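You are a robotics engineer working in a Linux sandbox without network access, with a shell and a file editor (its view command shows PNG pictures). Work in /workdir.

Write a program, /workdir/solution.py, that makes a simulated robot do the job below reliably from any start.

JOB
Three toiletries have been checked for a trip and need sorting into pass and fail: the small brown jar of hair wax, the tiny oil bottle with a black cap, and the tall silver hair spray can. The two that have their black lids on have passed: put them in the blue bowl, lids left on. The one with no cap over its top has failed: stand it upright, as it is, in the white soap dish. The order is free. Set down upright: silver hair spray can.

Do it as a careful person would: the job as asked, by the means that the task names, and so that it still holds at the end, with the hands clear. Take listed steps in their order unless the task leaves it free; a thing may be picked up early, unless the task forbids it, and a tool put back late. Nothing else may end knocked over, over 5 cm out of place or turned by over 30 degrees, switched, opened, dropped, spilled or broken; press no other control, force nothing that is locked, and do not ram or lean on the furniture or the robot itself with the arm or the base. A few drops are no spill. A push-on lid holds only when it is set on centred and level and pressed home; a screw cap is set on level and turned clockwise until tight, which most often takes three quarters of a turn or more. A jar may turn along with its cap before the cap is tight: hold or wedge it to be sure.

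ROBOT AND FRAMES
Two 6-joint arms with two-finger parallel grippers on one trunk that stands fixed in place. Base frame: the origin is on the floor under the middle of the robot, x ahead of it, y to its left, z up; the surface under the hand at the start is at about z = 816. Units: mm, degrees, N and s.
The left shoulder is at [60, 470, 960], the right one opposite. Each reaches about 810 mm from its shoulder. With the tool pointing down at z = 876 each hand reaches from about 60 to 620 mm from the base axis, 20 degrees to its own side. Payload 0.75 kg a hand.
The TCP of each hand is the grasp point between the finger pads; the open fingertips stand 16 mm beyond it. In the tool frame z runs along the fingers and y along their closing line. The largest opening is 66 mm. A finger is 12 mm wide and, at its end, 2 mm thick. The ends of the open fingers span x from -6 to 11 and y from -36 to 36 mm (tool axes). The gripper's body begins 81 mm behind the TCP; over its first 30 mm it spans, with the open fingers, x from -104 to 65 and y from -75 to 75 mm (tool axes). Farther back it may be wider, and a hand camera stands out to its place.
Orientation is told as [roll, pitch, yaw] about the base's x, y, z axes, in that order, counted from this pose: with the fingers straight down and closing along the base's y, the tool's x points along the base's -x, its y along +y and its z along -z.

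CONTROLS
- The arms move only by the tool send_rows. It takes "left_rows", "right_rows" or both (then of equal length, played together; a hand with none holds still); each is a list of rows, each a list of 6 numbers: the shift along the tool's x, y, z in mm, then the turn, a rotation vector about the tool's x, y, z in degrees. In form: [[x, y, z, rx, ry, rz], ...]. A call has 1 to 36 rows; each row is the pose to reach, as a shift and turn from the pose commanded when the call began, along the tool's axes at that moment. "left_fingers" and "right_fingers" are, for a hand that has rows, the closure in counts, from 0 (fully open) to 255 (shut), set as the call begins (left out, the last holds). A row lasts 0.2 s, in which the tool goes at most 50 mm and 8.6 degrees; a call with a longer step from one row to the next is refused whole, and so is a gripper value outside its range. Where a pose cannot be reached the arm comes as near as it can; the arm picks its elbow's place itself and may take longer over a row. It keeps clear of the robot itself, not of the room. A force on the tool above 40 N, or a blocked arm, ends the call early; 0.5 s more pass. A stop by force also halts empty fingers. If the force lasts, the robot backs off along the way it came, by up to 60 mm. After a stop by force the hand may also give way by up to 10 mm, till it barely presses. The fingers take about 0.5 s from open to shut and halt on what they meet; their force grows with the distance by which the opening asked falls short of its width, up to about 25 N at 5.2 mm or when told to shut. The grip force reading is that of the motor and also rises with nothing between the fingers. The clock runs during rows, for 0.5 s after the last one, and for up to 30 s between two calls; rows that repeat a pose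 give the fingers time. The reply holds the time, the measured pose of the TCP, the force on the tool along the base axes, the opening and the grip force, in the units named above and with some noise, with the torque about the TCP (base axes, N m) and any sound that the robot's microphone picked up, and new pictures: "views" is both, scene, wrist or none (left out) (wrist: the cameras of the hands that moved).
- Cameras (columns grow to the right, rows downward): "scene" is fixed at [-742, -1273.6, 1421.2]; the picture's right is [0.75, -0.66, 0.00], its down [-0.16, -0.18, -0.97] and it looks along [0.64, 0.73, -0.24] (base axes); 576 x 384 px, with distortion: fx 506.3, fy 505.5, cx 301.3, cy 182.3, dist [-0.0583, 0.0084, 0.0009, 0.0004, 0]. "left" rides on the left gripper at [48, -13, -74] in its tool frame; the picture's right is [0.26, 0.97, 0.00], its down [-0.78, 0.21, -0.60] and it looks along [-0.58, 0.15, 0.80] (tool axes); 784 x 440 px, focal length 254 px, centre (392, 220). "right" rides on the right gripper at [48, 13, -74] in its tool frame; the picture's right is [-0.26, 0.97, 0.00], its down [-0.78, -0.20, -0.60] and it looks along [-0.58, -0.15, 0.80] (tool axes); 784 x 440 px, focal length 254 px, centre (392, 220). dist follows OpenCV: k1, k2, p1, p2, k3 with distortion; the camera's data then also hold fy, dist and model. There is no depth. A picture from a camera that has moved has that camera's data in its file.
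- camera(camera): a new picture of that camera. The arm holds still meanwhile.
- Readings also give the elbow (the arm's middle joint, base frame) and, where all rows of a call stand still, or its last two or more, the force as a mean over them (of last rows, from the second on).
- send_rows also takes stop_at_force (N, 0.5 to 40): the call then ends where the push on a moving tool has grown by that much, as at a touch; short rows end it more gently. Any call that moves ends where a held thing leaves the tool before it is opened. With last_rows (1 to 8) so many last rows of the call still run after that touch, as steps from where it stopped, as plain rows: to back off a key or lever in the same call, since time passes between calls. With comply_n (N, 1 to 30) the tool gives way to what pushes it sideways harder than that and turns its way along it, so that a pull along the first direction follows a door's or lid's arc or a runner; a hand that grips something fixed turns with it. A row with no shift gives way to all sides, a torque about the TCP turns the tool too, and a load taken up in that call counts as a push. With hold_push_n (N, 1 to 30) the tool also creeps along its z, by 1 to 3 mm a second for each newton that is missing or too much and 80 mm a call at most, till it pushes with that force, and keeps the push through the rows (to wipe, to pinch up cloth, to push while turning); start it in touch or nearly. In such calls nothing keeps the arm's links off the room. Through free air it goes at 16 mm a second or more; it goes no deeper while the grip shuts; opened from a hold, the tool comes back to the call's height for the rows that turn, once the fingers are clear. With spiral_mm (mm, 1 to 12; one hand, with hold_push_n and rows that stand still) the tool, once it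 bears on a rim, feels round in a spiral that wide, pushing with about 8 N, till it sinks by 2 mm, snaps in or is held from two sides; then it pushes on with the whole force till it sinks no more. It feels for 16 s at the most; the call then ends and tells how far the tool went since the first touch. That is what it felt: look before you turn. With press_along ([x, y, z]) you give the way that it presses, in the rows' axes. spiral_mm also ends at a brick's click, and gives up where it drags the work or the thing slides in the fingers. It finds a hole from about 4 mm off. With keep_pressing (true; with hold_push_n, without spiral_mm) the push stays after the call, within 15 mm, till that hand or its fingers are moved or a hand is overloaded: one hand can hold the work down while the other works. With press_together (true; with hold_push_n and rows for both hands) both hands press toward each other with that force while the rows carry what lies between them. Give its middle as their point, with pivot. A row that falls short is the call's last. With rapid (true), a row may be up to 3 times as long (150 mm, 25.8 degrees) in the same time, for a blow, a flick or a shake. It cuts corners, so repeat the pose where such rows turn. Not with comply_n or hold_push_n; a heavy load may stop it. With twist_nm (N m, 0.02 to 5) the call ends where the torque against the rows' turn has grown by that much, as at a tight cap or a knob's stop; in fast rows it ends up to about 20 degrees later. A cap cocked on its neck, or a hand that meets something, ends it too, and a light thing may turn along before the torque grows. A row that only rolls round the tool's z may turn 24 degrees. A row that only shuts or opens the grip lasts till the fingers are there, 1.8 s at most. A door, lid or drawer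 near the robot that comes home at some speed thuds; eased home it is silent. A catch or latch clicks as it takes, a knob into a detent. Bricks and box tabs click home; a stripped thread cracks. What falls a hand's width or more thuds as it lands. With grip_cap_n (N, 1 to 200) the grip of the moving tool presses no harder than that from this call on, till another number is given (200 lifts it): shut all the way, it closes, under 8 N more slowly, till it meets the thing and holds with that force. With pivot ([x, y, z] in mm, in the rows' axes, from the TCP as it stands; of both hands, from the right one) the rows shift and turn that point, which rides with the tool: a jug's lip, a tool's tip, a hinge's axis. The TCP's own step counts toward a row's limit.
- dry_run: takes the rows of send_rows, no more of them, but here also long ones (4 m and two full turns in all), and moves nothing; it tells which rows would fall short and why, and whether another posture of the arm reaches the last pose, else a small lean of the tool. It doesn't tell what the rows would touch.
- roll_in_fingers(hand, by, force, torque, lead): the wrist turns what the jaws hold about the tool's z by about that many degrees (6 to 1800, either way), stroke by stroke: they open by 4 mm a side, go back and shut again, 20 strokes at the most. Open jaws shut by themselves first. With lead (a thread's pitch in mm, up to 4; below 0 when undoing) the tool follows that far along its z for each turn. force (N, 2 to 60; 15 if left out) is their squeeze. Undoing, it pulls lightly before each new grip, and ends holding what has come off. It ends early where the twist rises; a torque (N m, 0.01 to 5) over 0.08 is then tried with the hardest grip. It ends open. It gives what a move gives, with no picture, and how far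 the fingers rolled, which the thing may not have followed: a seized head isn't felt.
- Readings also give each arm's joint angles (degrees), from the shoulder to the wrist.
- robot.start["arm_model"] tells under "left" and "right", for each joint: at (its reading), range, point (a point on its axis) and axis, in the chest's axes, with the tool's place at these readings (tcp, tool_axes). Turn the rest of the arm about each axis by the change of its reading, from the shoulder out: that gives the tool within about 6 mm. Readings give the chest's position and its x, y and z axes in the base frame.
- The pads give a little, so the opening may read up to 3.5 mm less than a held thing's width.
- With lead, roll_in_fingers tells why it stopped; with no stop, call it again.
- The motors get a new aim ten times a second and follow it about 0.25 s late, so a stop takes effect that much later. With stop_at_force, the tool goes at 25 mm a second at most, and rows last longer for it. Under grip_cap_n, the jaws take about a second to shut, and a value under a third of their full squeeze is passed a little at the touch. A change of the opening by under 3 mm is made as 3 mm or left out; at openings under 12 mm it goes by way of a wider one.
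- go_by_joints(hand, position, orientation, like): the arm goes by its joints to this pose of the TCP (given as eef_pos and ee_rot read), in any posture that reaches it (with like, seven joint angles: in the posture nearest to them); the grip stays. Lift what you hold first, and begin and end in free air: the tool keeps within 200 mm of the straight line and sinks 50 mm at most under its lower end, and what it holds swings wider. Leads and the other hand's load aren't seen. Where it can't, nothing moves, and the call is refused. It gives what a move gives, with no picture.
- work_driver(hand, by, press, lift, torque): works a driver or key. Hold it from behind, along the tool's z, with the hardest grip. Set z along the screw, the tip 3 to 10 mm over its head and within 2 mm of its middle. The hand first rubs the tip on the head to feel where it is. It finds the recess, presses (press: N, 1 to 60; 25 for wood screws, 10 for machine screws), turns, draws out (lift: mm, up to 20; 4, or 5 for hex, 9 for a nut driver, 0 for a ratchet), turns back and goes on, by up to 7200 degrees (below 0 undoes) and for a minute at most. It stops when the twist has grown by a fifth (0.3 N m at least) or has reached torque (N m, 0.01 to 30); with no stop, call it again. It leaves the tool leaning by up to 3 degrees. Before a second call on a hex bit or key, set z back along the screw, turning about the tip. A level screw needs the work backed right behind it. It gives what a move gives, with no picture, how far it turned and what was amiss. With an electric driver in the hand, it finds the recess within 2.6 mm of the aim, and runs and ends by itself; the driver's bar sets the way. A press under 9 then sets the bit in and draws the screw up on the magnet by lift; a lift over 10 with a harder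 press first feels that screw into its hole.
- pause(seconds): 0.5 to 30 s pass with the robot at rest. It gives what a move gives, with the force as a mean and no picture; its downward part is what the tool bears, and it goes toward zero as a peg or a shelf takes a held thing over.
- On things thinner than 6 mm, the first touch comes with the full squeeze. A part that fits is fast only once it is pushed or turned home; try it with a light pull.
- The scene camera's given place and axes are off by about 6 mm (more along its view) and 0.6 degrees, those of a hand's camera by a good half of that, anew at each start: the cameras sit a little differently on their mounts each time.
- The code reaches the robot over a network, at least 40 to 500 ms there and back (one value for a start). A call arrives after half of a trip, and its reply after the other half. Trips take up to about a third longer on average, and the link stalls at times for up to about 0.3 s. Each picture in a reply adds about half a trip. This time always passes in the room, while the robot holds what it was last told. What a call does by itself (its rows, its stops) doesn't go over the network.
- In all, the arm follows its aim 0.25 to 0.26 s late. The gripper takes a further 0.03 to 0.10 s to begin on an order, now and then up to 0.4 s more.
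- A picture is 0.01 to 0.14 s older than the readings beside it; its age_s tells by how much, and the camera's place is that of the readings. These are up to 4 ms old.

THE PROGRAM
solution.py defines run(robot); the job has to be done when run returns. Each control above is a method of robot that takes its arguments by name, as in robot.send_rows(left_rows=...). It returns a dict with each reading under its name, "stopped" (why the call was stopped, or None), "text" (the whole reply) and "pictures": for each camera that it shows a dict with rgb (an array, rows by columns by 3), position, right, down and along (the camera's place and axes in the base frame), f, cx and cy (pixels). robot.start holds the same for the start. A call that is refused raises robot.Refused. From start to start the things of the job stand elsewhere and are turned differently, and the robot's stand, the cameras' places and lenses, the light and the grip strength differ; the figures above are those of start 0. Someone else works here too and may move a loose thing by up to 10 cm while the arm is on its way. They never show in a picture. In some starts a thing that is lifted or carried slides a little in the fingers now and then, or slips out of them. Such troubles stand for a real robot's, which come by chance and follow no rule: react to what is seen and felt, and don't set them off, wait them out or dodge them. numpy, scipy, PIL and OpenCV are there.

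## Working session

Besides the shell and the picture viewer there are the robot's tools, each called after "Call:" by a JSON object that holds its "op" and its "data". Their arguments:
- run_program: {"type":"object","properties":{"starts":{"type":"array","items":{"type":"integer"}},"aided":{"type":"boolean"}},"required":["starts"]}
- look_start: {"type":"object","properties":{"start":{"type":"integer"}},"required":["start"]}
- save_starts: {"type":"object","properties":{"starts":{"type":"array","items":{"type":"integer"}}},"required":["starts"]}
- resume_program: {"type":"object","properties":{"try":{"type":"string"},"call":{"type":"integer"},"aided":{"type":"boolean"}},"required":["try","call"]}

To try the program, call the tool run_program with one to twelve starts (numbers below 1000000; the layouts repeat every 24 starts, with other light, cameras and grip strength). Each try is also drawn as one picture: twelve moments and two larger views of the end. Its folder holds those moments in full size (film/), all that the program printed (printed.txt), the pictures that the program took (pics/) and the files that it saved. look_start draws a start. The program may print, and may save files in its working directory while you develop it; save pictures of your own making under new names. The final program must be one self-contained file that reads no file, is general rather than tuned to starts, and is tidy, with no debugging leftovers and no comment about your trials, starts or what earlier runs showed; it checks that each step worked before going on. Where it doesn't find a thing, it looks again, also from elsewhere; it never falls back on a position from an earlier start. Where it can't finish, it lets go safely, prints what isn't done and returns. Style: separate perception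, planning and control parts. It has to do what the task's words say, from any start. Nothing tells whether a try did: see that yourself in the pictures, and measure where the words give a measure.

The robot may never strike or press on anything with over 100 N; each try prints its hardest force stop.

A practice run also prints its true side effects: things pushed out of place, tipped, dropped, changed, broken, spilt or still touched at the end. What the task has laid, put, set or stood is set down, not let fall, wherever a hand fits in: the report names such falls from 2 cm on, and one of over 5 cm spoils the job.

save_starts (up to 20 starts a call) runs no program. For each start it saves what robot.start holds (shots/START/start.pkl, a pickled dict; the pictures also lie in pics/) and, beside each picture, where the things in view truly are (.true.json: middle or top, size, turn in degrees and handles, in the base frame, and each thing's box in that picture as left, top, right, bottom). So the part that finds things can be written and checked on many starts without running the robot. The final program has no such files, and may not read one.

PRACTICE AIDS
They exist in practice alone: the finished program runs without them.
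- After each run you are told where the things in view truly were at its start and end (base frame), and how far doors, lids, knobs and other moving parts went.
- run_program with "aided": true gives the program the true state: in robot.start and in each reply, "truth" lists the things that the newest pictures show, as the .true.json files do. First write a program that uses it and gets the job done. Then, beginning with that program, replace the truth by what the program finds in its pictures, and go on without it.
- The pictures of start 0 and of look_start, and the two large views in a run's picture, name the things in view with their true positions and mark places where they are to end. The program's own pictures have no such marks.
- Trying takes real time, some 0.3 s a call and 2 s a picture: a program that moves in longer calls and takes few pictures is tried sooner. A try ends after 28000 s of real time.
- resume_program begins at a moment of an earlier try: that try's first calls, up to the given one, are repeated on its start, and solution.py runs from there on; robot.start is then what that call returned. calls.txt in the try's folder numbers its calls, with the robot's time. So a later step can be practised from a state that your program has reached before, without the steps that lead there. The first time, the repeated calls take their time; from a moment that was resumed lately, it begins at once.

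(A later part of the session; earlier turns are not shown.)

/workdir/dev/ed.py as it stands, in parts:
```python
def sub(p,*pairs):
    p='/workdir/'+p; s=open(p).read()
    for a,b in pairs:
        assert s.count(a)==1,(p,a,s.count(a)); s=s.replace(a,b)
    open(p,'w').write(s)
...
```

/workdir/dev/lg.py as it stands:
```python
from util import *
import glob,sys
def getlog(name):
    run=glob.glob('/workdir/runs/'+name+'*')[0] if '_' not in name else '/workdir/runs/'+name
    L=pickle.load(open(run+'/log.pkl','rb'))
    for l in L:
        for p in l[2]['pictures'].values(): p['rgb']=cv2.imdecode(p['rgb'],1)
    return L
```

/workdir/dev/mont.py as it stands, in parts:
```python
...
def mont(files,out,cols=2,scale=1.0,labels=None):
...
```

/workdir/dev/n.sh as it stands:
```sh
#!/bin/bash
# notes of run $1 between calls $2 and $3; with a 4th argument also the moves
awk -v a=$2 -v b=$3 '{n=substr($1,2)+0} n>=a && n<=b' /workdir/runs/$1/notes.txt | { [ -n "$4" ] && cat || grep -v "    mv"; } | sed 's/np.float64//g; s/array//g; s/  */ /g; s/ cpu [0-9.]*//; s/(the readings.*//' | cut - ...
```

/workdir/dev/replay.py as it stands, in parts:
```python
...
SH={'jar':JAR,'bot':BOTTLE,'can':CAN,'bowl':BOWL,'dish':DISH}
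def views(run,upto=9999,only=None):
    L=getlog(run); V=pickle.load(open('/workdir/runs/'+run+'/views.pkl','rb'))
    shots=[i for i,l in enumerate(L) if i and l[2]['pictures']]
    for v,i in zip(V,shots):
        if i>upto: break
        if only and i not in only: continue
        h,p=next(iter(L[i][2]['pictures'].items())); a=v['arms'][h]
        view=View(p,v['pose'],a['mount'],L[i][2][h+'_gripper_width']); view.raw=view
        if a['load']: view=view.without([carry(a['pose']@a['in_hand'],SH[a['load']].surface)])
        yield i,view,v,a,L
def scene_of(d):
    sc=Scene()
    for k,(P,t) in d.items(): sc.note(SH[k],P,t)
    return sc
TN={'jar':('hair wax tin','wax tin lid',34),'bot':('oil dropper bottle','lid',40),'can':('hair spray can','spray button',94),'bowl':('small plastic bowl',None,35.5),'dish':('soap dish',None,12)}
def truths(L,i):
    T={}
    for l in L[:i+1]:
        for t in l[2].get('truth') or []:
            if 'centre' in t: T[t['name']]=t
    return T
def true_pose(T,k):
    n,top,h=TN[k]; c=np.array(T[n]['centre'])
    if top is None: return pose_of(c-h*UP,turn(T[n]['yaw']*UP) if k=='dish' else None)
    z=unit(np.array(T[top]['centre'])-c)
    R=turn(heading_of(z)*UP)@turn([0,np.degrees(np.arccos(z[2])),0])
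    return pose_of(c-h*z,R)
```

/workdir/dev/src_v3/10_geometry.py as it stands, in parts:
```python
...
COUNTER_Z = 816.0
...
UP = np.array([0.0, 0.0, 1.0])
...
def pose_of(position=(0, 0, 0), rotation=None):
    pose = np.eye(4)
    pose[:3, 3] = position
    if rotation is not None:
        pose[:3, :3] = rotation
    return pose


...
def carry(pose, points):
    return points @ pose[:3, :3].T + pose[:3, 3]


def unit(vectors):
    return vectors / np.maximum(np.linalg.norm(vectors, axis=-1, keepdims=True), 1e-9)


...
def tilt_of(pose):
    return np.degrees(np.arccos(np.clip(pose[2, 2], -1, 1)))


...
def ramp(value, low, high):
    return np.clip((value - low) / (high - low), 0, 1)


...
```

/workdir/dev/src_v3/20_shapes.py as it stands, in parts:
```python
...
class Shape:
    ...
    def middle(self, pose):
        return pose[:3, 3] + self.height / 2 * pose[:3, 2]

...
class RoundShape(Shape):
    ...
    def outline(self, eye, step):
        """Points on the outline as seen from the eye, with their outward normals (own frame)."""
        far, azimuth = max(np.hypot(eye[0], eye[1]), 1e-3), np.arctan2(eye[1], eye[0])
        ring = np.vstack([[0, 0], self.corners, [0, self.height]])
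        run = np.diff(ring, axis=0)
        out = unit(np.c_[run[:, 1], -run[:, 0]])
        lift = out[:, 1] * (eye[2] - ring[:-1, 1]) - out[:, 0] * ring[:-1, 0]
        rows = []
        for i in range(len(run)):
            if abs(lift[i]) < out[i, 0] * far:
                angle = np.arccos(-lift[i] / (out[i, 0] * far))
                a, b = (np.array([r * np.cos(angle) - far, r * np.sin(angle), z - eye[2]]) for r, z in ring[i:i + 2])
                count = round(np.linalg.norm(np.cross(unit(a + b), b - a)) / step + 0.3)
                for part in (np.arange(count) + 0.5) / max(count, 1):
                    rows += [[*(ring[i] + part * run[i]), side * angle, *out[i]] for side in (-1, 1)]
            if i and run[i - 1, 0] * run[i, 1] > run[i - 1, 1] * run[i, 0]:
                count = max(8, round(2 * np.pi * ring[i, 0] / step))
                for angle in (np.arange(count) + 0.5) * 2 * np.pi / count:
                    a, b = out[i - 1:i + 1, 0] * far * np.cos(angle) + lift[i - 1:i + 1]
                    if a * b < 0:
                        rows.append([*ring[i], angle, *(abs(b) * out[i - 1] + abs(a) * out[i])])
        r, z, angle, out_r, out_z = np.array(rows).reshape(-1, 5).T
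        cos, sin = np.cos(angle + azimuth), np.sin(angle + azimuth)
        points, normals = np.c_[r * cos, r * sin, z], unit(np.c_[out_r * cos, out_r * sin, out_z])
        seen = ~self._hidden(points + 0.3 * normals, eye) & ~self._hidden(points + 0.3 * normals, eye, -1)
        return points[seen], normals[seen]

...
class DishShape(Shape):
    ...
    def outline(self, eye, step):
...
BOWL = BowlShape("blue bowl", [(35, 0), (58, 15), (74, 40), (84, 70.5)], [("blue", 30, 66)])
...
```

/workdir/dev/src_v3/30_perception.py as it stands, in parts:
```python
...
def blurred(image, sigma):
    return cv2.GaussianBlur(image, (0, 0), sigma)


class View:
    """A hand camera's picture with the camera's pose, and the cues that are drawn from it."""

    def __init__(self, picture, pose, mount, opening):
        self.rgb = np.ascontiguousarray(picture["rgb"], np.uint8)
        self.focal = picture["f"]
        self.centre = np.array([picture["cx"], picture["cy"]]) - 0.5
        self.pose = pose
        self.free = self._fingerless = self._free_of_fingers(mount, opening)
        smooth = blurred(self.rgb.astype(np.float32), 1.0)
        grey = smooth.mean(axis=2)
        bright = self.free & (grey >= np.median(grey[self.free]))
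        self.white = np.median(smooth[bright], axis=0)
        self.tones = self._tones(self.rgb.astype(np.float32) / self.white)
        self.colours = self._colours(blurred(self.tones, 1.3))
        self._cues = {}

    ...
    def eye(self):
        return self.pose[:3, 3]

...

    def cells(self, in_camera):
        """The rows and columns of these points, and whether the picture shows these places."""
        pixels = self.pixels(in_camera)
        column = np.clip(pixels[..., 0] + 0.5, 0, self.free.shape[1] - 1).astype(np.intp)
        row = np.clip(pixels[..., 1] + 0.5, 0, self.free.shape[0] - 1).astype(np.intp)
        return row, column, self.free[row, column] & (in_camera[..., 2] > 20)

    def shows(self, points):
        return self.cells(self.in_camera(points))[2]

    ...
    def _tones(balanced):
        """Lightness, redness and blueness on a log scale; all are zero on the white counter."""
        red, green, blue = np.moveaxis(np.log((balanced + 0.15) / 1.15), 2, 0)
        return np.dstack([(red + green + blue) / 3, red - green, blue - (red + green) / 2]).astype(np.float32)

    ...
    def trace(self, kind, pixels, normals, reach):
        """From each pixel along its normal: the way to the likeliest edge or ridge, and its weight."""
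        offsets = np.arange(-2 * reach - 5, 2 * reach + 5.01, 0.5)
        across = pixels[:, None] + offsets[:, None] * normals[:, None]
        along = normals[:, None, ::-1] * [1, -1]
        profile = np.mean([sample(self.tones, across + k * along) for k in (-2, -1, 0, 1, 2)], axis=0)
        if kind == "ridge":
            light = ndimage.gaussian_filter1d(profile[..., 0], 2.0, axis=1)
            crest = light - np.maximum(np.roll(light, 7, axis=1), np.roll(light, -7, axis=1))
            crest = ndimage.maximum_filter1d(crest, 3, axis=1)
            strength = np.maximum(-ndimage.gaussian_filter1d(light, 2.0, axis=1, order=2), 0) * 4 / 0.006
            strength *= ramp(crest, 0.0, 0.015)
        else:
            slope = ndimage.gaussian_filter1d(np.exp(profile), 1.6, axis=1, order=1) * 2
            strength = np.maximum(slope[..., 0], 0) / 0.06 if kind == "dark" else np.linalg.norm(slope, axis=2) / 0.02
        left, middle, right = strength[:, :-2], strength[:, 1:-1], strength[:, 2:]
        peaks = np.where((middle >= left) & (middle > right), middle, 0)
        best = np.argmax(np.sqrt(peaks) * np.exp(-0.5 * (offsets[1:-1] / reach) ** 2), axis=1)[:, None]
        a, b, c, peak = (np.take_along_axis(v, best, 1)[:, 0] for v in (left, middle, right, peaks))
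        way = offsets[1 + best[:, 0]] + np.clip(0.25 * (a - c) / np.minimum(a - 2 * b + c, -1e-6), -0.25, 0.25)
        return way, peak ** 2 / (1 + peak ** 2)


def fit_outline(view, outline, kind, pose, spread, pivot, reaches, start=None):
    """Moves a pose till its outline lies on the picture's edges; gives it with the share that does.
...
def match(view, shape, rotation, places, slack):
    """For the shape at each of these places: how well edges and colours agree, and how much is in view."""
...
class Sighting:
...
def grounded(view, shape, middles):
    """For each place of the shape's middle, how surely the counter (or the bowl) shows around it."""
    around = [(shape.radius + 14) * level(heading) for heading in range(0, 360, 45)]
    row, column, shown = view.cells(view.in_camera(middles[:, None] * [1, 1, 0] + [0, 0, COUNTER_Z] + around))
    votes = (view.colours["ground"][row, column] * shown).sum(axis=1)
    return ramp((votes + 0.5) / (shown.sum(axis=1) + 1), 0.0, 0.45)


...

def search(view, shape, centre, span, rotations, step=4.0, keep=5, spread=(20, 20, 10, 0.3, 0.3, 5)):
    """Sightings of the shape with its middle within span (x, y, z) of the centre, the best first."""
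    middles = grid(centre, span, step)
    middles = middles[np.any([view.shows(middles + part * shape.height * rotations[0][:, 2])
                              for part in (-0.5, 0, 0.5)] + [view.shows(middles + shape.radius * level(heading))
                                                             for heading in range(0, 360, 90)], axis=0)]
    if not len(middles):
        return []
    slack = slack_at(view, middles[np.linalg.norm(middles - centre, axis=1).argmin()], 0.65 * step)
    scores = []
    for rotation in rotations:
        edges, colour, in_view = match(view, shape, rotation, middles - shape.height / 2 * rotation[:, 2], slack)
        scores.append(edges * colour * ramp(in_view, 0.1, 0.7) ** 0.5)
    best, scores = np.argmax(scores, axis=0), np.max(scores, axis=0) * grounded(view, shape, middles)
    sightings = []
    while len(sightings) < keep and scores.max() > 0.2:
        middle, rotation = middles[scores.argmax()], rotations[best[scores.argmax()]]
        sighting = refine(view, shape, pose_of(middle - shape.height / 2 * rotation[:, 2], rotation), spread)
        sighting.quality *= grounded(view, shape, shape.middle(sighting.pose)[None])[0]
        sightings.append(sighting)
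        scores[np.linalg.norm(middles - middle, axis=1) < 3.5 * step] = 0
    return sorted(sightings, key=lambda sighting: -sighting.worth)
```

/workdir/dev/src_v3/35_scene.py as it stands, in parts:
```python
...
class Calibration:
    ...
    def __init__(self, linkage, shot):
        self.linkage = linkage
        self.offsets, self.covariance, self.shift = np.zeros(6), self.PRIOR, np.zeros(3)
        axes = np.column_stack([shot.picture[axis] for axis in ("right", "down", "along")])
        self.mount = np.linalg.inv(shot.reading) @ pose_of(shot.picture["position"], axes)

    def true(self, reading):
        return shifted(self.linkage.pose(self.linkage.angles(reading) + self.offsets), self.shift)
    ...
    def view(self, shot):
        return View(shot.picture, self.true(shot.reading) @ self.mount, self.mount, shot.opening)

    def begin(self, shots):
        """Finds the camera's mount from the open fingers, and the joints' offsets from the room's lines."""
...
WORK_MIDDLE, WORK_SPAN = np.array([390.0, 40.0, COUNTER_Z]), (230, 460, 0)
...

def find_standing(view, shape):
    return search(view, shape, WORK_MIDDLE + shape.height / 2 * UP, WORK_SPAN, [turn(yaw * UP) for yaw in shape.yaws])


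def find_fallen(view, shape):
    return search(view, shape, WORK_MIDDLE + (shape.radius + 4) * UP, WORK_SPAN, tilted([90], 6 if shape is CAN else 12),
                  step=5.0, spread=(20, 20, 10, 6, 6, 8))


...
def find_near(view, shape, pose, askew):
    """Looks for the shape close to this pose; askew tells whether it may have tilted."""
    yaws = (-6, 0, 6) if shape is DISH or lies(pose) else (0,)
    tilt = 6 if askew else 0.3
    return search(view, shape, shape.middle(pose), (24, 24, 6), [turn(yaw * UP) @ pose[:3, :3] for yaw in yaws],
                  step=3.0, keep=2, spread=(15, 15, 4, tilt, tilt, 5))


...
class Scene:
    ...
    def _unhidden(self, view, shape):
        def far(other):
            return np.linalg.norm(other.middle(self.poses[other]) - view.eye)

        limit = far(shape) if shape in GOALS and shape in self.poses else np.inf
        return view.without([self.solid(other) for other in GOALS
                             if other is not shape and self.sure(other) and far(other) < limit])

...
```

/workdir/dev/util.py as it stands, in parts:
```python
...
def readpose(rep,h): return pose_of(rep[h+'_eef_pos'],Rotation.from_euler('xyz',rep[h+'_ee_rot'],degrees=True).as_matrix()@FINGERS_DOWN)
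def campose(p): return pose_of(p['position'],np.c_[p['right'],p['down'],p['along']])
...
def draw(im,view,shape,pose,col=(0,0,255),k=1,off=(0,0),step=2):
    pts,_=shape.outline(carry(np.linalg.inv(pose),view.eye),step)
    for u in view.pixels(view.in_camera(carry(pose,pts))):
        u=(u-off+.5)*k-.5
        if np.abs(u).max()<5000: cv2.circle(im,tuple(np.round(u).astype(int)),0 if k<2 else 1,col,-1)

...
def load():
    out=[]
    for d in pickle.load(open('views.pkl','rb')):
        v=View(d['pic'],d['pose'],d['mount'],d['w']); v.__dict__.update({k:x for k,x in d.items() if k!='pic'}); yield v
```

```bash
cd /workdir/dev; python3 - <<'E'
from ed import *
sub('src/30_perception.py',
('''    """A hand camera's picture with the camera's pose, and the cues that are drawn from it."""

    def __init__(self, picture, pose, mount, opening):''','''    """A hand camera's picture with the camera's pose, and the cues that are drawn from it.

    tint: the camera's colour cast; if not given, it is taken from the picture's bright half.
    """

    def __init__(self, picture, pose, mount, opening, tint=None):'''),
('''        self.white = np.median(smooth[bright], axis=0)
        self.tones = self._tones(self.rgb.astype(np.float32) / self.white)
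''','''        white = np.median(smooth[bright], axis=0)
        self.tint = white / white.mean() if tint is None else tint
        self.tones = self._tones(self.rgb.astype(np.float32) / (white.mean() * self.tint))
'''),
('''    def cells(self, in_camera):''','''    def on_level(self, pixels, height):
        """Where the rays through these pixels meet a level plane; far away if they do not point down."""
        rays = self.rays(pixels)
        return self.eye + rays * ((height - self.eye[2]) / np.minimum(rays[:, 2:], -1e-3))

    def cells(self, in_camera):'''),
('''            strength *= ramp(crest, 0.0, 0.015)
        else:''','''            strength *= ramp(crest, 0.0, 0.015)
        elif kind == "blue":
            strength = np.maximum(ndimage.gaussian_filter1d(profile @ [0, 1, -1], 2.0, axis=1, order=1), 0) / 0.01
        else:'''),
('''def search(view, shape, centre, span, rotations, step=4.0, keep=5, spread=(20, 20, 10, 0.3, 0.3, 5)):
    """Sightings of the shape with its middle within span (x, y, z) of the centre, the best first."""
''','''def search(view, shape, centre, span, rotations, step=4.0, keep=5, spread=(20, 20, 10, 0.3, 0.3, 5), expected=False):
    """Sightings of the shape with its middle within span (x, y, z) of the centre, the best first.

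    Unless the thing is expected there, the counter has to show around it.
    """
    def footing(places):
        return np.ones(len(places)) if expected else grounded(view, shape, places)

'''),
('np.max(scores, axis=0) * grounded(view, shape, middles)','np.max(scores, axis=0) * footing(middles)'),
('sighting.quality *= grounded(view, shape, shape.middle(sighting.pose)[None])[0]','sighting.quality *= footing(shape.middle(sighting.pose)[None])[0]'),
)
sub('src/20_shapes.py',
('''                count = round(np.linalg.norm(np.cross(unit(a + b), b - a)) / step + 0.3)
''','''                count = round(min(np.linalg.norm(np.cross(unit(a + b), b - a)), 3 * self.radius) / step + 0.3)
'''),
('''        """Points on the outline as seen from the eye, with their outward normals (own frame)."""
        far''','''        """Points on the outline as seen from the eye, with their outward normals (own frame).

        Long sides get fewer, so that the ends count as much as they.
        """
        far'''))
sub('src/35_scene.py',
('''        self.mount = np.linalg.inv(shot.reading) @ pose_of(shot.picture["position"], axes)
''','''        self.mount = np.linalg.inv(shot.reading) @ pose_of(shot.picture["position"], axes)
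        self.first_view = View(shot.picture, shot.reading @ self.mount, self.mount, shot.opening)
'''),
('self.mount, self.mount, shot.opening)\n\n    def begin','self.mount, self.mount, shot.opening, self.first_view.tint)\n\n    def begin'),
('''def find_standing(view, shape):
''','''def find_bowl(view):
    """Each point on the border of the blue votes for the middle of a rim that passes through it."""
    slopes = np.dstack(np.gradient(blurred(view.colours["blue"], 2.5))[::-1])[::2, ::2]
    row, column = np.nonzero(view.free[::2, ::2] & (np.linalg.norm(slopes, axis=2) > 0.08))
    pixels, along = 2.0 * np.c_[column, row], unit(slopes[row, column])[:, ::-1] * [1, -1]
    a, b = (view.on_level(pixels + way * along, COUNTER_Z + BOWL.height) for way in (-1, 1))
    votes = (a + b) / 2 + BOWL.radius * np.cross(unit(b - a), UP) - BOWL.height * UP
    votes = votes[np.all(np.abs(votes - WORK_MIDDLE)[:, :2] < WORK_SPAN[:2], axis=1)]
    if len(votes) < 20:
        return []
    backers = max(spatial.KDTree(votes).query_ball_point(votes[::5], 10), key=len)
    pose, share = fit_outline(view, lambda eye: BOWL.outline(eye, 3.0), "blue", pose_of(votes[backers].mean(axis=0)),
                              (20, 20, 5, 0.3, 0.3, 0.3), BOWL.height * UP, (12, 6, 3, 2, 1.5))
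    in_view = view.shows(carry(pose, BOWL.outline(carry(np.linalg.inv(pose), view.eye), 3.0)[0])).mean()
    return [Sighting(pose, share, in_view)]


def find_standing(view, shape):
    if shape is BOWL:
        return find_bowl(view)
'''),
('step=3.0, keep=2, spread=(15, 15, 4, tilt, tilt, 5))','step=3.0, keep=2, spread=(15, 15, 4, tilt, tilt, 5), expected=True)'))
sub('dev/replay.py',('''view=View(p,v['pose'],a['mount'],L[i][2][h+'_gripper_width'])''','''view=View(p,v['pose'],a['mount'],L[i][2][h+'_gripper_width'],tints[h])'''),
('''    for v,i in zip(V,shots):''','''    tints={h:View(p,campose(p),np.linalg.inv(readpose(L[0][2],h))@campose(p),66).tint for h,p in L[0][2]['pictures'].items()}
    for v,i in zip(V,shots):'''))
E
python3 build.py
cat > bw.py <<'E'
from replay import *
for run in sys.argv[1:]:
    out=[]
    for i,view,v,a,L in views(run,upto=140):
        T=truths(L,i)
        if 'small plastic bowl' not in T: continue
        P=true_pose(T,'bowl'); sc=scene_of(v['before']); view=sc._unhidden(view,BOWL)
        iv=view.shows(carry(P,BOWL.outline(carry(np.linalg.inv(P),view.eye),3.0)[0])).mean()
        t=time.time(); s=find_bowl(view); t=time.time()-t
        if iv<.15 and (not s or s[0].quality<.3): continue
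        out.append('%d%s iv%.1f '%(i,'*' if 'bowl' in v['wanted'] else '',iv)+('q%.2f %s'%(s[0].quality,str(np.round((s[0].pose-P)[:3,3]).astype(int)).replace('  ',' ')) if s else '-'))
    print(run,'%.2fs'%t,'; '.join(out))
E
python3 bw.py 012_start727 012_start485 011_start9 011_start12
```

```text
012_start727 0.05s 5 iv0.6 q0.73 [-4 9 8]; 8 iv0.5 q0.75 [-1 -1 3]; 10 iv0.9 q0.89 [-1 0 3]; 13 iv0.3 q0.52 [0 3 0]; 15 iv0.3 q0.41 [1 4 3]; 17 iv0.3 q0.03 [2 7 2]; 22 iv0.2 q0.01 [ 3 11 4]; 44 iv0.4 q0.60 [1 1 3]; 46 iv0.3 q0.44 [2 3 3]; 48 iv0.2 q0.34 [2 3 2]; 54* iv0.4 q0.65 [-3 2 5]; 56* iv0.3 q0.88 [3 1 2]; 66 iv0.2 q0.69 [4 2 1]; 74 iv0.2 q0.08 [5 2 1]; 78* iv0.8 q0.88 [3 0 3]; 81 iv0.2 q0.21 [4 3 1]; 92* iv0.5 q0.62 [-3 3 3]; 98* iv0.7 q0.88 [1 0 3]; 100 iv0.8 q0.88 [1 1 3]; 103 iv1.0 q0.69 [ 0 -1 3]; 106 iv0.7 q0.88 [1 0 3]; 108 iv1.0 q0.88 [1 0 3]; 113 iv0.4 q0.41 [-2 -4 -2]; 118* iv0.8 q0.88 [2 0 3]; 120 iv1.0 q0.87 [2 2 4]; 122 iv1.0 q0.88 [2 1 3]; 127 iv0.5 q0.56 [-1 -2 -4]; 132* iv0.7 q0.88 [2 0 3]; 134 iv1.0 q0.88 [1 2 3]; 136 iv1.0 q0.88 [1 2 3]
012_start485 0.04s 5 iv0.3 q0.36 [ 1 12 1]; 7 iv1.0 q0.89 [3 6 0]; 9 iv1.0 q0.89 [ 3 8 -1]; 14 iv0.2 q0.02 [ 7 17 1]; 43 iv0.2 q0.04 [1 9 3]; 46 iv0.8 q0.66 [ 4 11 0]; 48 iv0.5 q0.65 [ 2 12 0]; 50 iv0.4 q0.36 [ 6 9 -3]; 54 iv0.2 q0.13 [-15 25  2]; 56* iv0.4 q0.65 [ 1 10 0]; 62 iv0.7 q0.89 [ 3 7 -2]; 64 iv0.8 q0.64 [ 3 7 -3]; 66 iv0.6 q0.64 [-3 5 0]; 68 iv0.4 q0.52 [ 0 6 -2]; 75* iv0.4 q0.54 [-1 7 1]; 77* iv0.3 q0.45 [ 4 1 -2]; 86 iv0.2 q0.02 [-38 -24 -21]; 90 iv0.2 q0.02 [-47 -25 -20]; 92* iv0.4 q0.40 [-2 10 0]; 94* iv0.3 q0.69 [ 4 4 -3]; 103 iv0.2 q0.04 [-32 -18 -21]; 114* iv0.7 q0.24 [ 13 18 -17]; 127* iv0.3 q0.24 [ 10 29 -13]; 129* iv0.3 q0.22 [ 15 23 -12]; 137 iv0.3 q0.06 [-28 18 -17]
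011_start9 0.04s 6 iv0.4 q0.58 [ 5 12 5]; 8 iv0.7 q0.90 [ 7 10 2]; 10 iv1.0 q0.90 [ 7 10 1]; 13 iv0.3 q0.40 [ 8 12 1]; 15 iv0.4 q0.53 [ 8 11 0]; 17 iv0.3 q0.02 [10 28 3]; 24 iv0.2 q0.00 [-11 75 -1]; 43 iv0.2 q0.01 [-14 53  0]; 46 iv0.3 q0.60 [ 9 12 3]; 48 iv0.2 q0.29 [ 9 14 2]; 57* iv0.4 q0.68 [ 4 16 3]; 59* iv0.3 q0.91 [ 9 12 -1]; 67 iv0.2 q0.85 [ 8 13 -2]; 75 iv0.2 q0.12 [-8 3 0]; 79* iv0.7 q0.90 [9 8 1]; 93* iv0.4 q0.66 [ 6 13 3]; 95* iv0.4 q0.89 [ 9 8 -1]; 104 iv0.3 q0.83 [ 9 10 -1]; 111 iv0.3 q0.59 [ 9 10 -2]; 116* iv0.9 q0.90 [11 4 1]; 118* iv0.8 q0.90 [11 4 1]; 120* iv1.0 q0.90 [10 4 1]
011_start12 0.00s 4 iv0.3 q0.23 [-3 0 0]; 6 iv0.5 q0.46 [-6 9 6]; 8 iv0.9 q0.87 [-5 0 3]; 10 iv0.9 q0.87 [-6 0 3]; 13 iv0.3 q0.39 [-3 1 2]; 15 iv0.3 q0.51 [-2 6 3]; 17 iv0.3 q0.31 [-2 4 1]; 22 iv0.2 q0.02 [ 2 22 0]; 45 iv0.5 q0.50 [-6 1 4]; 47 iv0.3 q0.26 [-15  4  8]; 49 iv0.3 q0.14 [-9 2 3]; 56* iv0.5 q0.64 [-9 4 4]; 58* iv0.4 q0.87 [-4 0 1]; 67 iv0.2 q0.73 [-3 0 0]; 76 iv0.3 q0.01 [ -5 -23 -4]; 80* iv0.8 q0.87 [-3 -2 2]; 94* iv0.5 q0.56 [-12  1  3]; 96* iv0.6 q0.84 [-5 -1 1]; 105 iv0.4 q0.53 [-5 -1 0]; 115 iv0.3 q0.34 [-6 -1 0]; 120* iv0.9 q0.86 [-5 0 2]; 122* iv0.8 q0.87 [-5 0 1]; 124* iv1.0 q0.86 [-5 -1 2]
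```

```bash
cd /workdir/dev; cat > bw2.py <<'E'
from replay import *
ims=[];labs=[]
for run,ids in (('012_start727',(54,92)),('012_start485',(77,86,92,114))):
    for i,view,v,a,L in views(run,only=ids):
        sc=scene_of(v['before']); view=sc._unhidden(view,BOWL); s=find_bowl(view); im=view.rgb[...,::-1].copy()
        if s: draw(im,view,BOWL,s[0].pose,(0,0,255),step=1)
        T=truths(L,i); ims.append(im); labs.append('%d %s'%(i,{k:T['small plastic bowl'][k] for k in ('centre','tilt')}))
mont(ims,'/workdir/view/a.png',2,1,labs)
E
python3 bw2.py; cd ..; dev/n.sh 012_start485 54 115 | grep -v "berth" | cut -c1-150
```

```text
[54 104s] look [] held [ 2.9 -0.1 0.8] tilt 0.7
[54 104s] APPROACH right ('bowl', None, False)
[56 110s] look ['bowl'] bowl [ 419 -187 816] t0 0.88 e[1 9]; held [ 2.7 -0. 0.9] tilt 0.3
[56 110s] SABOTAGE jar
[59 116s] RECOVER
[60 119s] FIND jar
[62 123s] look ['jar'] jar [321 -83 810] t0 0.88 e[6 7]
[62 123s] PICK right jar h-4 L12 z38
[64 129s] look ['jar'] jar [320 -84 815] t0 0.88 e[4 6]
[66 133s] look ['jar'] jar [321 -87 812] t0 0.88 e[5 3]
[68 136s] look ['jar'] jar [322 -87 812] t0 0.88 e[6 3]
[73 144s] look [] held [ 3.5 0.1 -0.7] tilt 1.1
[73 144s] APPROACH right ('bowl', None, False)
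[75 150s] look ['bowl'] bowl? [ 430 -197 809] t0 0.71 e[14 78]; held [ 3.6 0.2 -0.7] tilt 0.2
[75 150s] PUT right ('bowl', None, False)
[77 154s] look ['bowl'] bowl? [ 430 -197 809] t0 0.71 e[14 78]; held [ 3.5 0.2 -0.6] tilt 0.4
[86 165s] look [] held [ 3.8 0.3 -0.8] tilt 0.5
[90 169s] look [] held [ 6.6 0.2 -1.7] tilt 11.8
[90 169s] APPROACH right ('bowl', None, False)
[92 174s] look ['bowl'] bowl? [ 430 -197 809] t0 0.71 e[19 70]; held [ 7. 0.2 -1.7] tilt 0.6
[92 174s] PUT right ('bowl', None, False)
[94 180s] look ['bowl'] bowl? [ 430 -197 809] t0 0.71 e[19 70]; held [ 6.9 0.2 -1.7] tilt 0.6
[103 190s] look [] held [ 6.9 0.1 -1.7] tilt 0.5
[110 197s] look [] held [ 6. -0.6 -0.3] tilt 2.3
[110 197s] RELEASE right
[112 203s] INSPECT jar
[114 207s] look ['jar', 'bowl'] jar [ 431 -205 820] t5 0.94 e[-3 -4]; bowl [ 431 -216 822] t0 0.71 e[14 19]
[114 207s] PICK right bot h63 L18 z37
```

View /workdir/view/a.png

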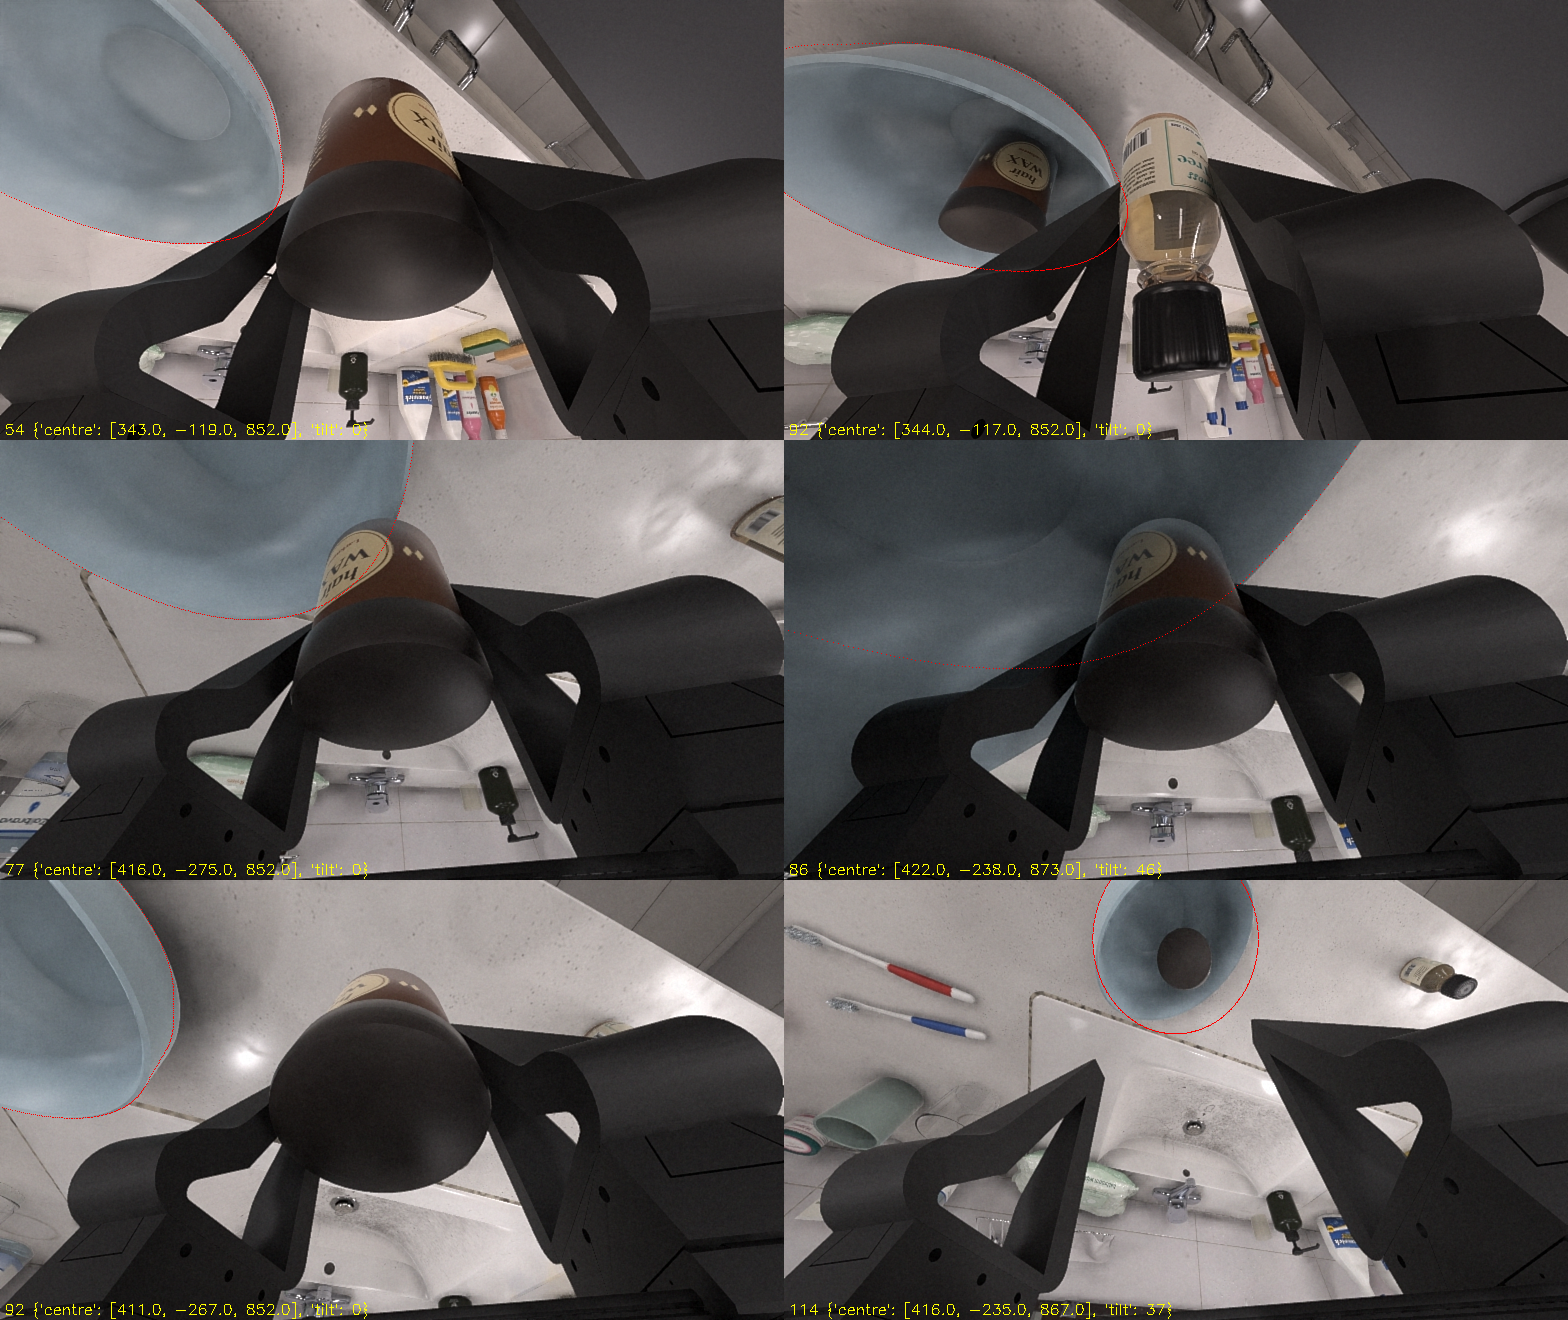

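```bash
cd /workdir/dev; python3 - <<'E'
from replay import *
L=getlog('012_start485'); last=None
for i,l in enumerate(L[:140]):
    for t in l[2].get('truth') or []:
        if t['name']=='small plastic bowl':
            k=(tuple(t['centre']),t['yaw'],t['tilt'])
            if k!=last or 56<=i<=75: print(i,k,'tcp',np.round(l[2]['right_eef_pos']),l[0])
            last=k
E
cat /workdir/runs/012_start485/printed.txt | tail -5; ls /workdir/runs/012_start485
```

```text
0 ((418.0, -196.0, 852.0), -113.0, 0) tcp [ 285.  -57. 1072.] start
56 ((418.0, -196.0, 852.0), -113.0, 0) tcp [328. -78. 947.] shoot<look
57 ((418.0, -196.0, 852.0), -113.0, 0) tcp [328. -76. 950.] move<_move
58 ((420.0, -198.0, 852.0), -113.0, 0) tcp [328. -76. 950.] grip<_drop
59 ((420.0, -198.0, 852.0), -113.0, 0) tcp [ 296.  -36. 1037.] move<_move
60 ((420.0, -198.0, 852.0), -113.0, 0) tcp [ 254.  -31. 1112.] move<_move
61 ((420.0, -198.0, 852.0), -113.0, 0) tcp [ 331.  -97. 1108.] move<_move
62 ((420.0, -198.0, 852.0), -113.0, 0) tcp [ 331.  -97. 1108.] shoot<look
63 ((420.0, -198.0, 852.0), -113.0, 0) tcp [ 272.  -80. 1073.] move<_move
64 ((420.0, -198.0, 852.0), -113.0, 0) tcp [ 272.  -80. 1072.] shoot<look
65 ((420.0, -198.0, 852.0), -113.0, 0) tcp [291. -80. 968.] move<_move
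66 ((420.0, -198.0, 852.0), -113.0, 0) tcp [292. -81. 967.] shoot<look
67 ((416.0, -275.0, 852.0), -113.0, 0) tcp [302. -81. 920.] move<_move
68 ((416.0, -275.0, 852.0), -113.0, 0) tcp [302. -82. 920.] shoot<look
69 ((416.0, -275.0, 852.0), -113.0, 0) tcp [303. -82. 912.] move<_move
70 ((416.0, -275.0, 852.0), -113.0, 0) tcp [316. -82. 855.] move<_move
71 ((416.0, -275.0, 852.0), -113.0, 0) tcp [316. -82. 855.] grip<pick
72 ((416.0, -275.0, 852.0), -113.0, 0) tcp [317. -84. 863.] move<_move
73 ((416.0, -275.0, 852.0), -113.0, 0) tcp [317. -83. 863.] shoot<look
74 ((416.0, -275.0, 852.0), -113.0, 0) tcp [338. -87. 938.] move<_move
75 ((416.0, -275.0, 852.0), -113.0, 0) tcp [338. -87. 939.] shoot<look
79 ((416.0, -274.0, 853.0), -113.0, 2) tcp [ 438. -182.  925.] move<_move
80 ((418.0, -267.0, 859.0), -114.0, 12) tcp [ 439. -183.  917.] move<_move
81 ((419.0, -261.0, 862.0), -114.0, 20) tcp [ 437. -182.  908.] move<_move
82 ((420.0, -255.0, 865.0), -117.0, 27) tcp [ 438. -182.  900.] move<_move
83 ((421.0, -250.0, 866.0), -118.0, 33) tcp [ 438. -182.  892.] move<_move
84 ((422.0, -243.0, 869.0), -120.0, 40) tcp [ 438. -183.  883.] move<_move
85 ((422.0, -238.0, 872.0), -123.0, 46) tcp [ 440. -183.  878.] move<_move
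86 ((422.0, -238.0, 873.0), -123.0, 46) tcp [ 440. -183.  877.] shoot<look
87 ((423.0, -236.0, 873.0), -123.0, 47) tcp [ 441. -183.  876.] move<_move
88 ((422.0, -237.0, 873.0), -123.0, 46) tcp [ 439. -184.  875.] move<_move
89 ((422.0, -236.0, 873.0), -124.0, 46) tcp [ 439. -185.  873.] move<_move
91 ((411.0, -267.0, 852.0), -121.0, 0) tcp [368. -64. 920.] move<_move
95 ((411.0, -266.0, 852.0), -121.0, 1) tcp [ 443. -184.  923.] move<_move
96 ((413.0, -261.0, 857.0), -121.0, 9) tcp [ 442. -184.  917.] move<_move
97 ((415.0, -255.0, 861.0), -122.0, 18) tcp [ 443. -183.  907.] move<_move
98 ((417.0, -250.0, 864.0), -123.0, 25) tcp [ 442. -183.  900.] move<_move
99 ((419.0, -246.0, 865.0), -123.0, 29) tcp [ 443. -183.  892.] move<_move
100 ((420.0, -243.0, 866.0), -124.0, 33) tcp [ 442. -183.  884.] move<_move
101 ((421.0, -238.0, 868.0), -126.0, 39) tcp [ 442. -183.  876.] move<_move
102 ((423.0, -232.0, 872.0), -127.0, 46) tcp [ 441. -182.  871.] move<_move
103 ((423.0, -231.0, 873.0), -127.0, 46) tcp [ 441. -182.  871.] shoot<look
104 ((424.0, -226.0, 876.0), -130.0, 51) tcp [ 443. -182.  867.] move<_move
105 ((423.0, -224.0, 876.0), -133.0, 51) tcp [ 444. -183.  867.] move<_move
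109 ((422.0, -224.0, 875.0), -134.0, 50) tcp [ 443. -184.  864.] move<_move
110 ((422.0, -224.0, 875.0), -135.0, 51) tcp [ 443. -184.  864.] shoot<look
111 ((416.0, -235.0, 867.0), -131.0, 37) tcp [ 443. -184.  864.] grip<release
128 ((509.0, -240.0, 867.0), -104.0, 37) tcp [ 430. -247.  951.] move<_move
130 ((511.0, -239.0, 867.0), -103.0, 36) tcp [ 429. -249.  946.] move<_move
131 ((519.0, -233.0, 867.0), -102.0, 36) tcp [ 430. -250.  937.] move<_move
132 ((524.0, -230.0, 867.0), -103.0, 36) tcp [ 430. -250.  930.] move<_move
133 ((528.0, -227.0, 867.0), -106.0, 36) tcp [ 430. -250.  921.] move<_move
134 ((531.0, -224.0, 867.0), -108.0, 37) tcp [ 430. -249.  912.] move<_move
135 ((533.0, -225.0, 867.0), -110.0, 36) tcp [ 429. -249.  904.] move<_move
136 ((534.0, -226.0, 867.0), -112.0, 35) tcp [ 430. -249.  897.] move<_move
138 ((536.0, -225.0, 867.0), -113.0, 37) tcp [ 430. -249.  892.] move<_move
139 ((536.0, -225.0, 867.0), -112.0, 37) tcp [ 431. -250.  889.] move<_move
Setback: the hair wax jar is not where it was left.
Setback: the blue bowl is nowhere to be seen.
NOT DONE: the hair wax jar in the blue bowl.
NOT DONE: the oil bottle in the blue bowl.
Done: the hair spray can in the soap dish.
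calls.txt
dbg
film
film.png
log.pkl
notes.txt
pics
printed.txt
solution.py
views.pkl
```

```bash
cd /workdir/dev; cat > jumps.py <<'E'
import pickle,glob,sys,numpy as np
names=('hair wax tin','oil dropper bottle','hair spray can','small plastic bowl','soap dish','pumice stone')
for run in sorted(glob.glob('/workdir/runs/%s*/log.pkl'%(sys.argv[1] if len(sys.argv)>1 else ''))):
    L=pickle.load(open(run,'rb')); last={}
    for i,l in enumerate(L):
        r=l[2]
        for t in r.get('truth') or []:
            if 'centre' not in t or 'tilt' not in t: continue
            n=t['name']; c=np.array(t['centre'])
            if n in last and 'lid' not in n:
                j,c0,y0,t0=last[n]; d=np.linalg.norm(c-c0)
                if d>15 and abs(c[2]-c0[2])<2 and abs(t['yaw']-y0)<2 and t0==t['tilt']==0 and t['foot_top_z'][0]<830:
                    near=[min(np.linalg.norm(np.array(r2[2][h+'_eef_pos'])-c0) for h in ('left','right')) for r2 in (L[j],L[i])]
                    print(run.split('/')[3],n,'calls',j,i,'t %.0f'%r['clock'],c0,'->',c,'tcp dist',np.round(near),'w',r['left_gripper_width'],r['right_gripper_width'])
            last[n]=(i,c,t['yaw'],t['tilt'])
E
python3 jumps.py | cut -c1-200 | head -30
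```

```text
012_start485 small plastic bowl calls 66 67 t 135 [ 420. -198.  852.] -> [ 416. -275.  852.] tcp dist [208. 180.] w 66.1 66.1
```

```bash
cd /workdir/dev; cat > ff.py <<'E'
from replay import *
run,k=sys.argv[1:3]; sh=SH[k]; only=[int(x) for x in sys.argv[3:]] or None
for i,view,v,a,L in views(run,only=only):
    if a['load'] or (only is None and k not in v['wanted']): continue
    T=truths(L,i); P=true_pose(T,k); sc=scene_of(v['before']); sc.trust[sh]=0; view=sc._unhidden(view,sh)
    iv=match(view,sh,P[:3,:3],P[None,:3,3],1)[2][0]
    t=time.time(); S=find_fallen(view,sh); t=time.time()-t
    def lab(s):
        d=np.linalg.norm((sh.middle(s.pose)-sh.middle(P))[:2]); c=s.pose[:3,2]@P[:3,2]
        return '%s q%.2f iv%.1f'%('OK' if d<22 and c>.95 else 'FLIP' if d<40 and c<-.9 else 'SLID' if d<90 and c>.95 else 'x',s.quality,s.in_view)
    print(i,'true t%.0f iv%.2f |'%(tilt_of(P),iv),' | '.join(map(lab,S[:4])),'%.0fs'%t,flush=True)
E
python3 ff.py 012_start240 can 29 32 35 37 42 84 148 151 166 168 170 172 174 176 178 180 227 229 231 234 236 239
```

```text
29 true t90 iv0.39 | x q0.45 iv0.7 | FLIP q0.40 iv0.5 | x q0.35 iv0.5 | x q0.32 iv0.6 6s
32 true t90 iv0.50 | FLIP q0.66 iv0.6 | FLIP q0.61 iv0.5 | FLIP q0.51 iv0.7 | SLID q0.49 iv0.6 4s
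35 true t90 iv0.51 | FLIP q0.43 iv0.6 | x q0.32 iv0.7 | FLIP q0.31 iv0.7 | x q0.30 iv0.7 6s
37 true t90 iv0.53 | OK q0.55 iv0.5 | x q0.41 iv0.7 | x q0.39 iv0.5 | x q0.32 iv1.0 5s
42 true t90 iv0.91 | OK q0.36 iv0.9 | SLID q0.34 iv1.0 | FLIP q0.30 iv0.8 | x q0.29 iv0.7 6s
84 true t90 iv0.86 | OK q0.69 iv0.8 | OK q0.54 iv0.9 | x q0.48 iv1.0 | x q0.46 iv1.0 4s
148 true t90 iv1.00 | OK q0.75 iv1.0 | FLIP q0.58 iv1.0 | x q0.41 iv1.0 | FLIP q0.38 iv1.0 6s
151 true t90 iv1.00 | x q0.61 iv0.9 | x q0.55 iv1.0 | x q0.55 iv1.0 | x q0.53 iv1.0 5s
166 true t90 iv0.66 | FLIP q0.43 iv0.7 | x q0.42 iv0.6 | FLIP q0.39 iv0.7 | FLIP q0.36 iv0.7 6s
168 true t90 iv0.36 | x q0.37 iv1.0 | x q0.37 iv1.0 | x q0.40 iv0.6 | x q0.29 iv1.0 5s
170 true t90 iv0.53 | FLIP q0.53 iv0.6 | FLIP q0.49 iv0.7 | FLIP q0.40 iv0.5 | x q0.36 iv0.7 6s
172 true t90 iv1.00 | OK q0.57 iv1.0 | x q0.33 iv0.7 | FLIP q0.33 iv0.8 | FLIP q0.29 iv0.8 6s
174 true t90 iv0.42 | FLIP q0.51 iv0.5 | x q0.42 iv0.6 | x q0.35 iv0.7 | FLIP q0.39 iv0.5 5s
176 true t90 iv0.64 | FLIP q0.49 iv0.8 | FLIP q0.45 iv0.7 | x q0.44 iv0.6 | FLIP q0.40 iv0.8 6s
178 true t90 iv1.00 | OK q0.59 iv1.0 | x q0.59 iv0.6 | FLIP q0.34 iv0.8 | SLID q0.32 iv1.0 6s
180 true t90 iv0.93 | OK q0.42 iv0.9 | x q0.40 iv0.7 | x q0.51 iv0.4 | SLID q0.37 iv1.0 5s
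227 true t90 iv1.00 | FLIP q0.39 iv1.0 | OK q0.37 iv1.0 | x q0.36 iv0.8 | FLIP q0.33 iv1.0 6s
229 true t90 iv1.00 | OK q0.38 iv1.0 | FLIP q0.38 iv1.0 | x q0.38 iv0.6 | FLIP q0.34 iv1.0 6s
231 true t90 iv0.96 | x q0.60 iv1.0 | x q0.59 iv1.0 | x q0.55 iv1.0 | x q0.48 iv1.0 5s
234 true t90 iv1.00 | OK q0.65 iv1.0 | x q0.62 iv1.0 | x q0.62 iv1.0 | x q0.51 iv1.0 6s
236 true t90 iv1.00 | x q0.66 iv1.0 | OK q0.63 iv1.0 | x q0.59 iv1.0 | x q0.58 iv1.0 6s
239 true t90 iv1.00 | OK q0.64 iv1.0 | x q0.61 iv1.0 | x q0.56 iv1.0 | x q0.54 iv1.0 5s
```

```bash
cd /workdir/dev; cat > ff2.py <<'E'
from replay import *
run,k=sys.argv[1:3]; sh=SH[k]; only=[int(x) for x in sys.argv[3:]]; ims=[];labs=[]
for i,view,v,a,L in views(run,only=only):
    sc=scene_of(v['before']); sc.trust[sh]=0; view=sc._unhidden(view,sh); im=view.rgb[...,::-1].copy()
    S=find_fallen(view,sh)
    for s,c in zip(S,((0,0,255),(0,255,255),(255,255,0))): draw(im,view,sh,s.pose,c,step=1)
    ims.append(im); labs.append('%d '%i+' '.join('%.2f'%s.quality for s in S))
mont(ims,'/workdir/view/a.png',2,1,labs)
E
python3 ff2.py 012_start240 can 42 151 227 231
```

```text
(no output)
```

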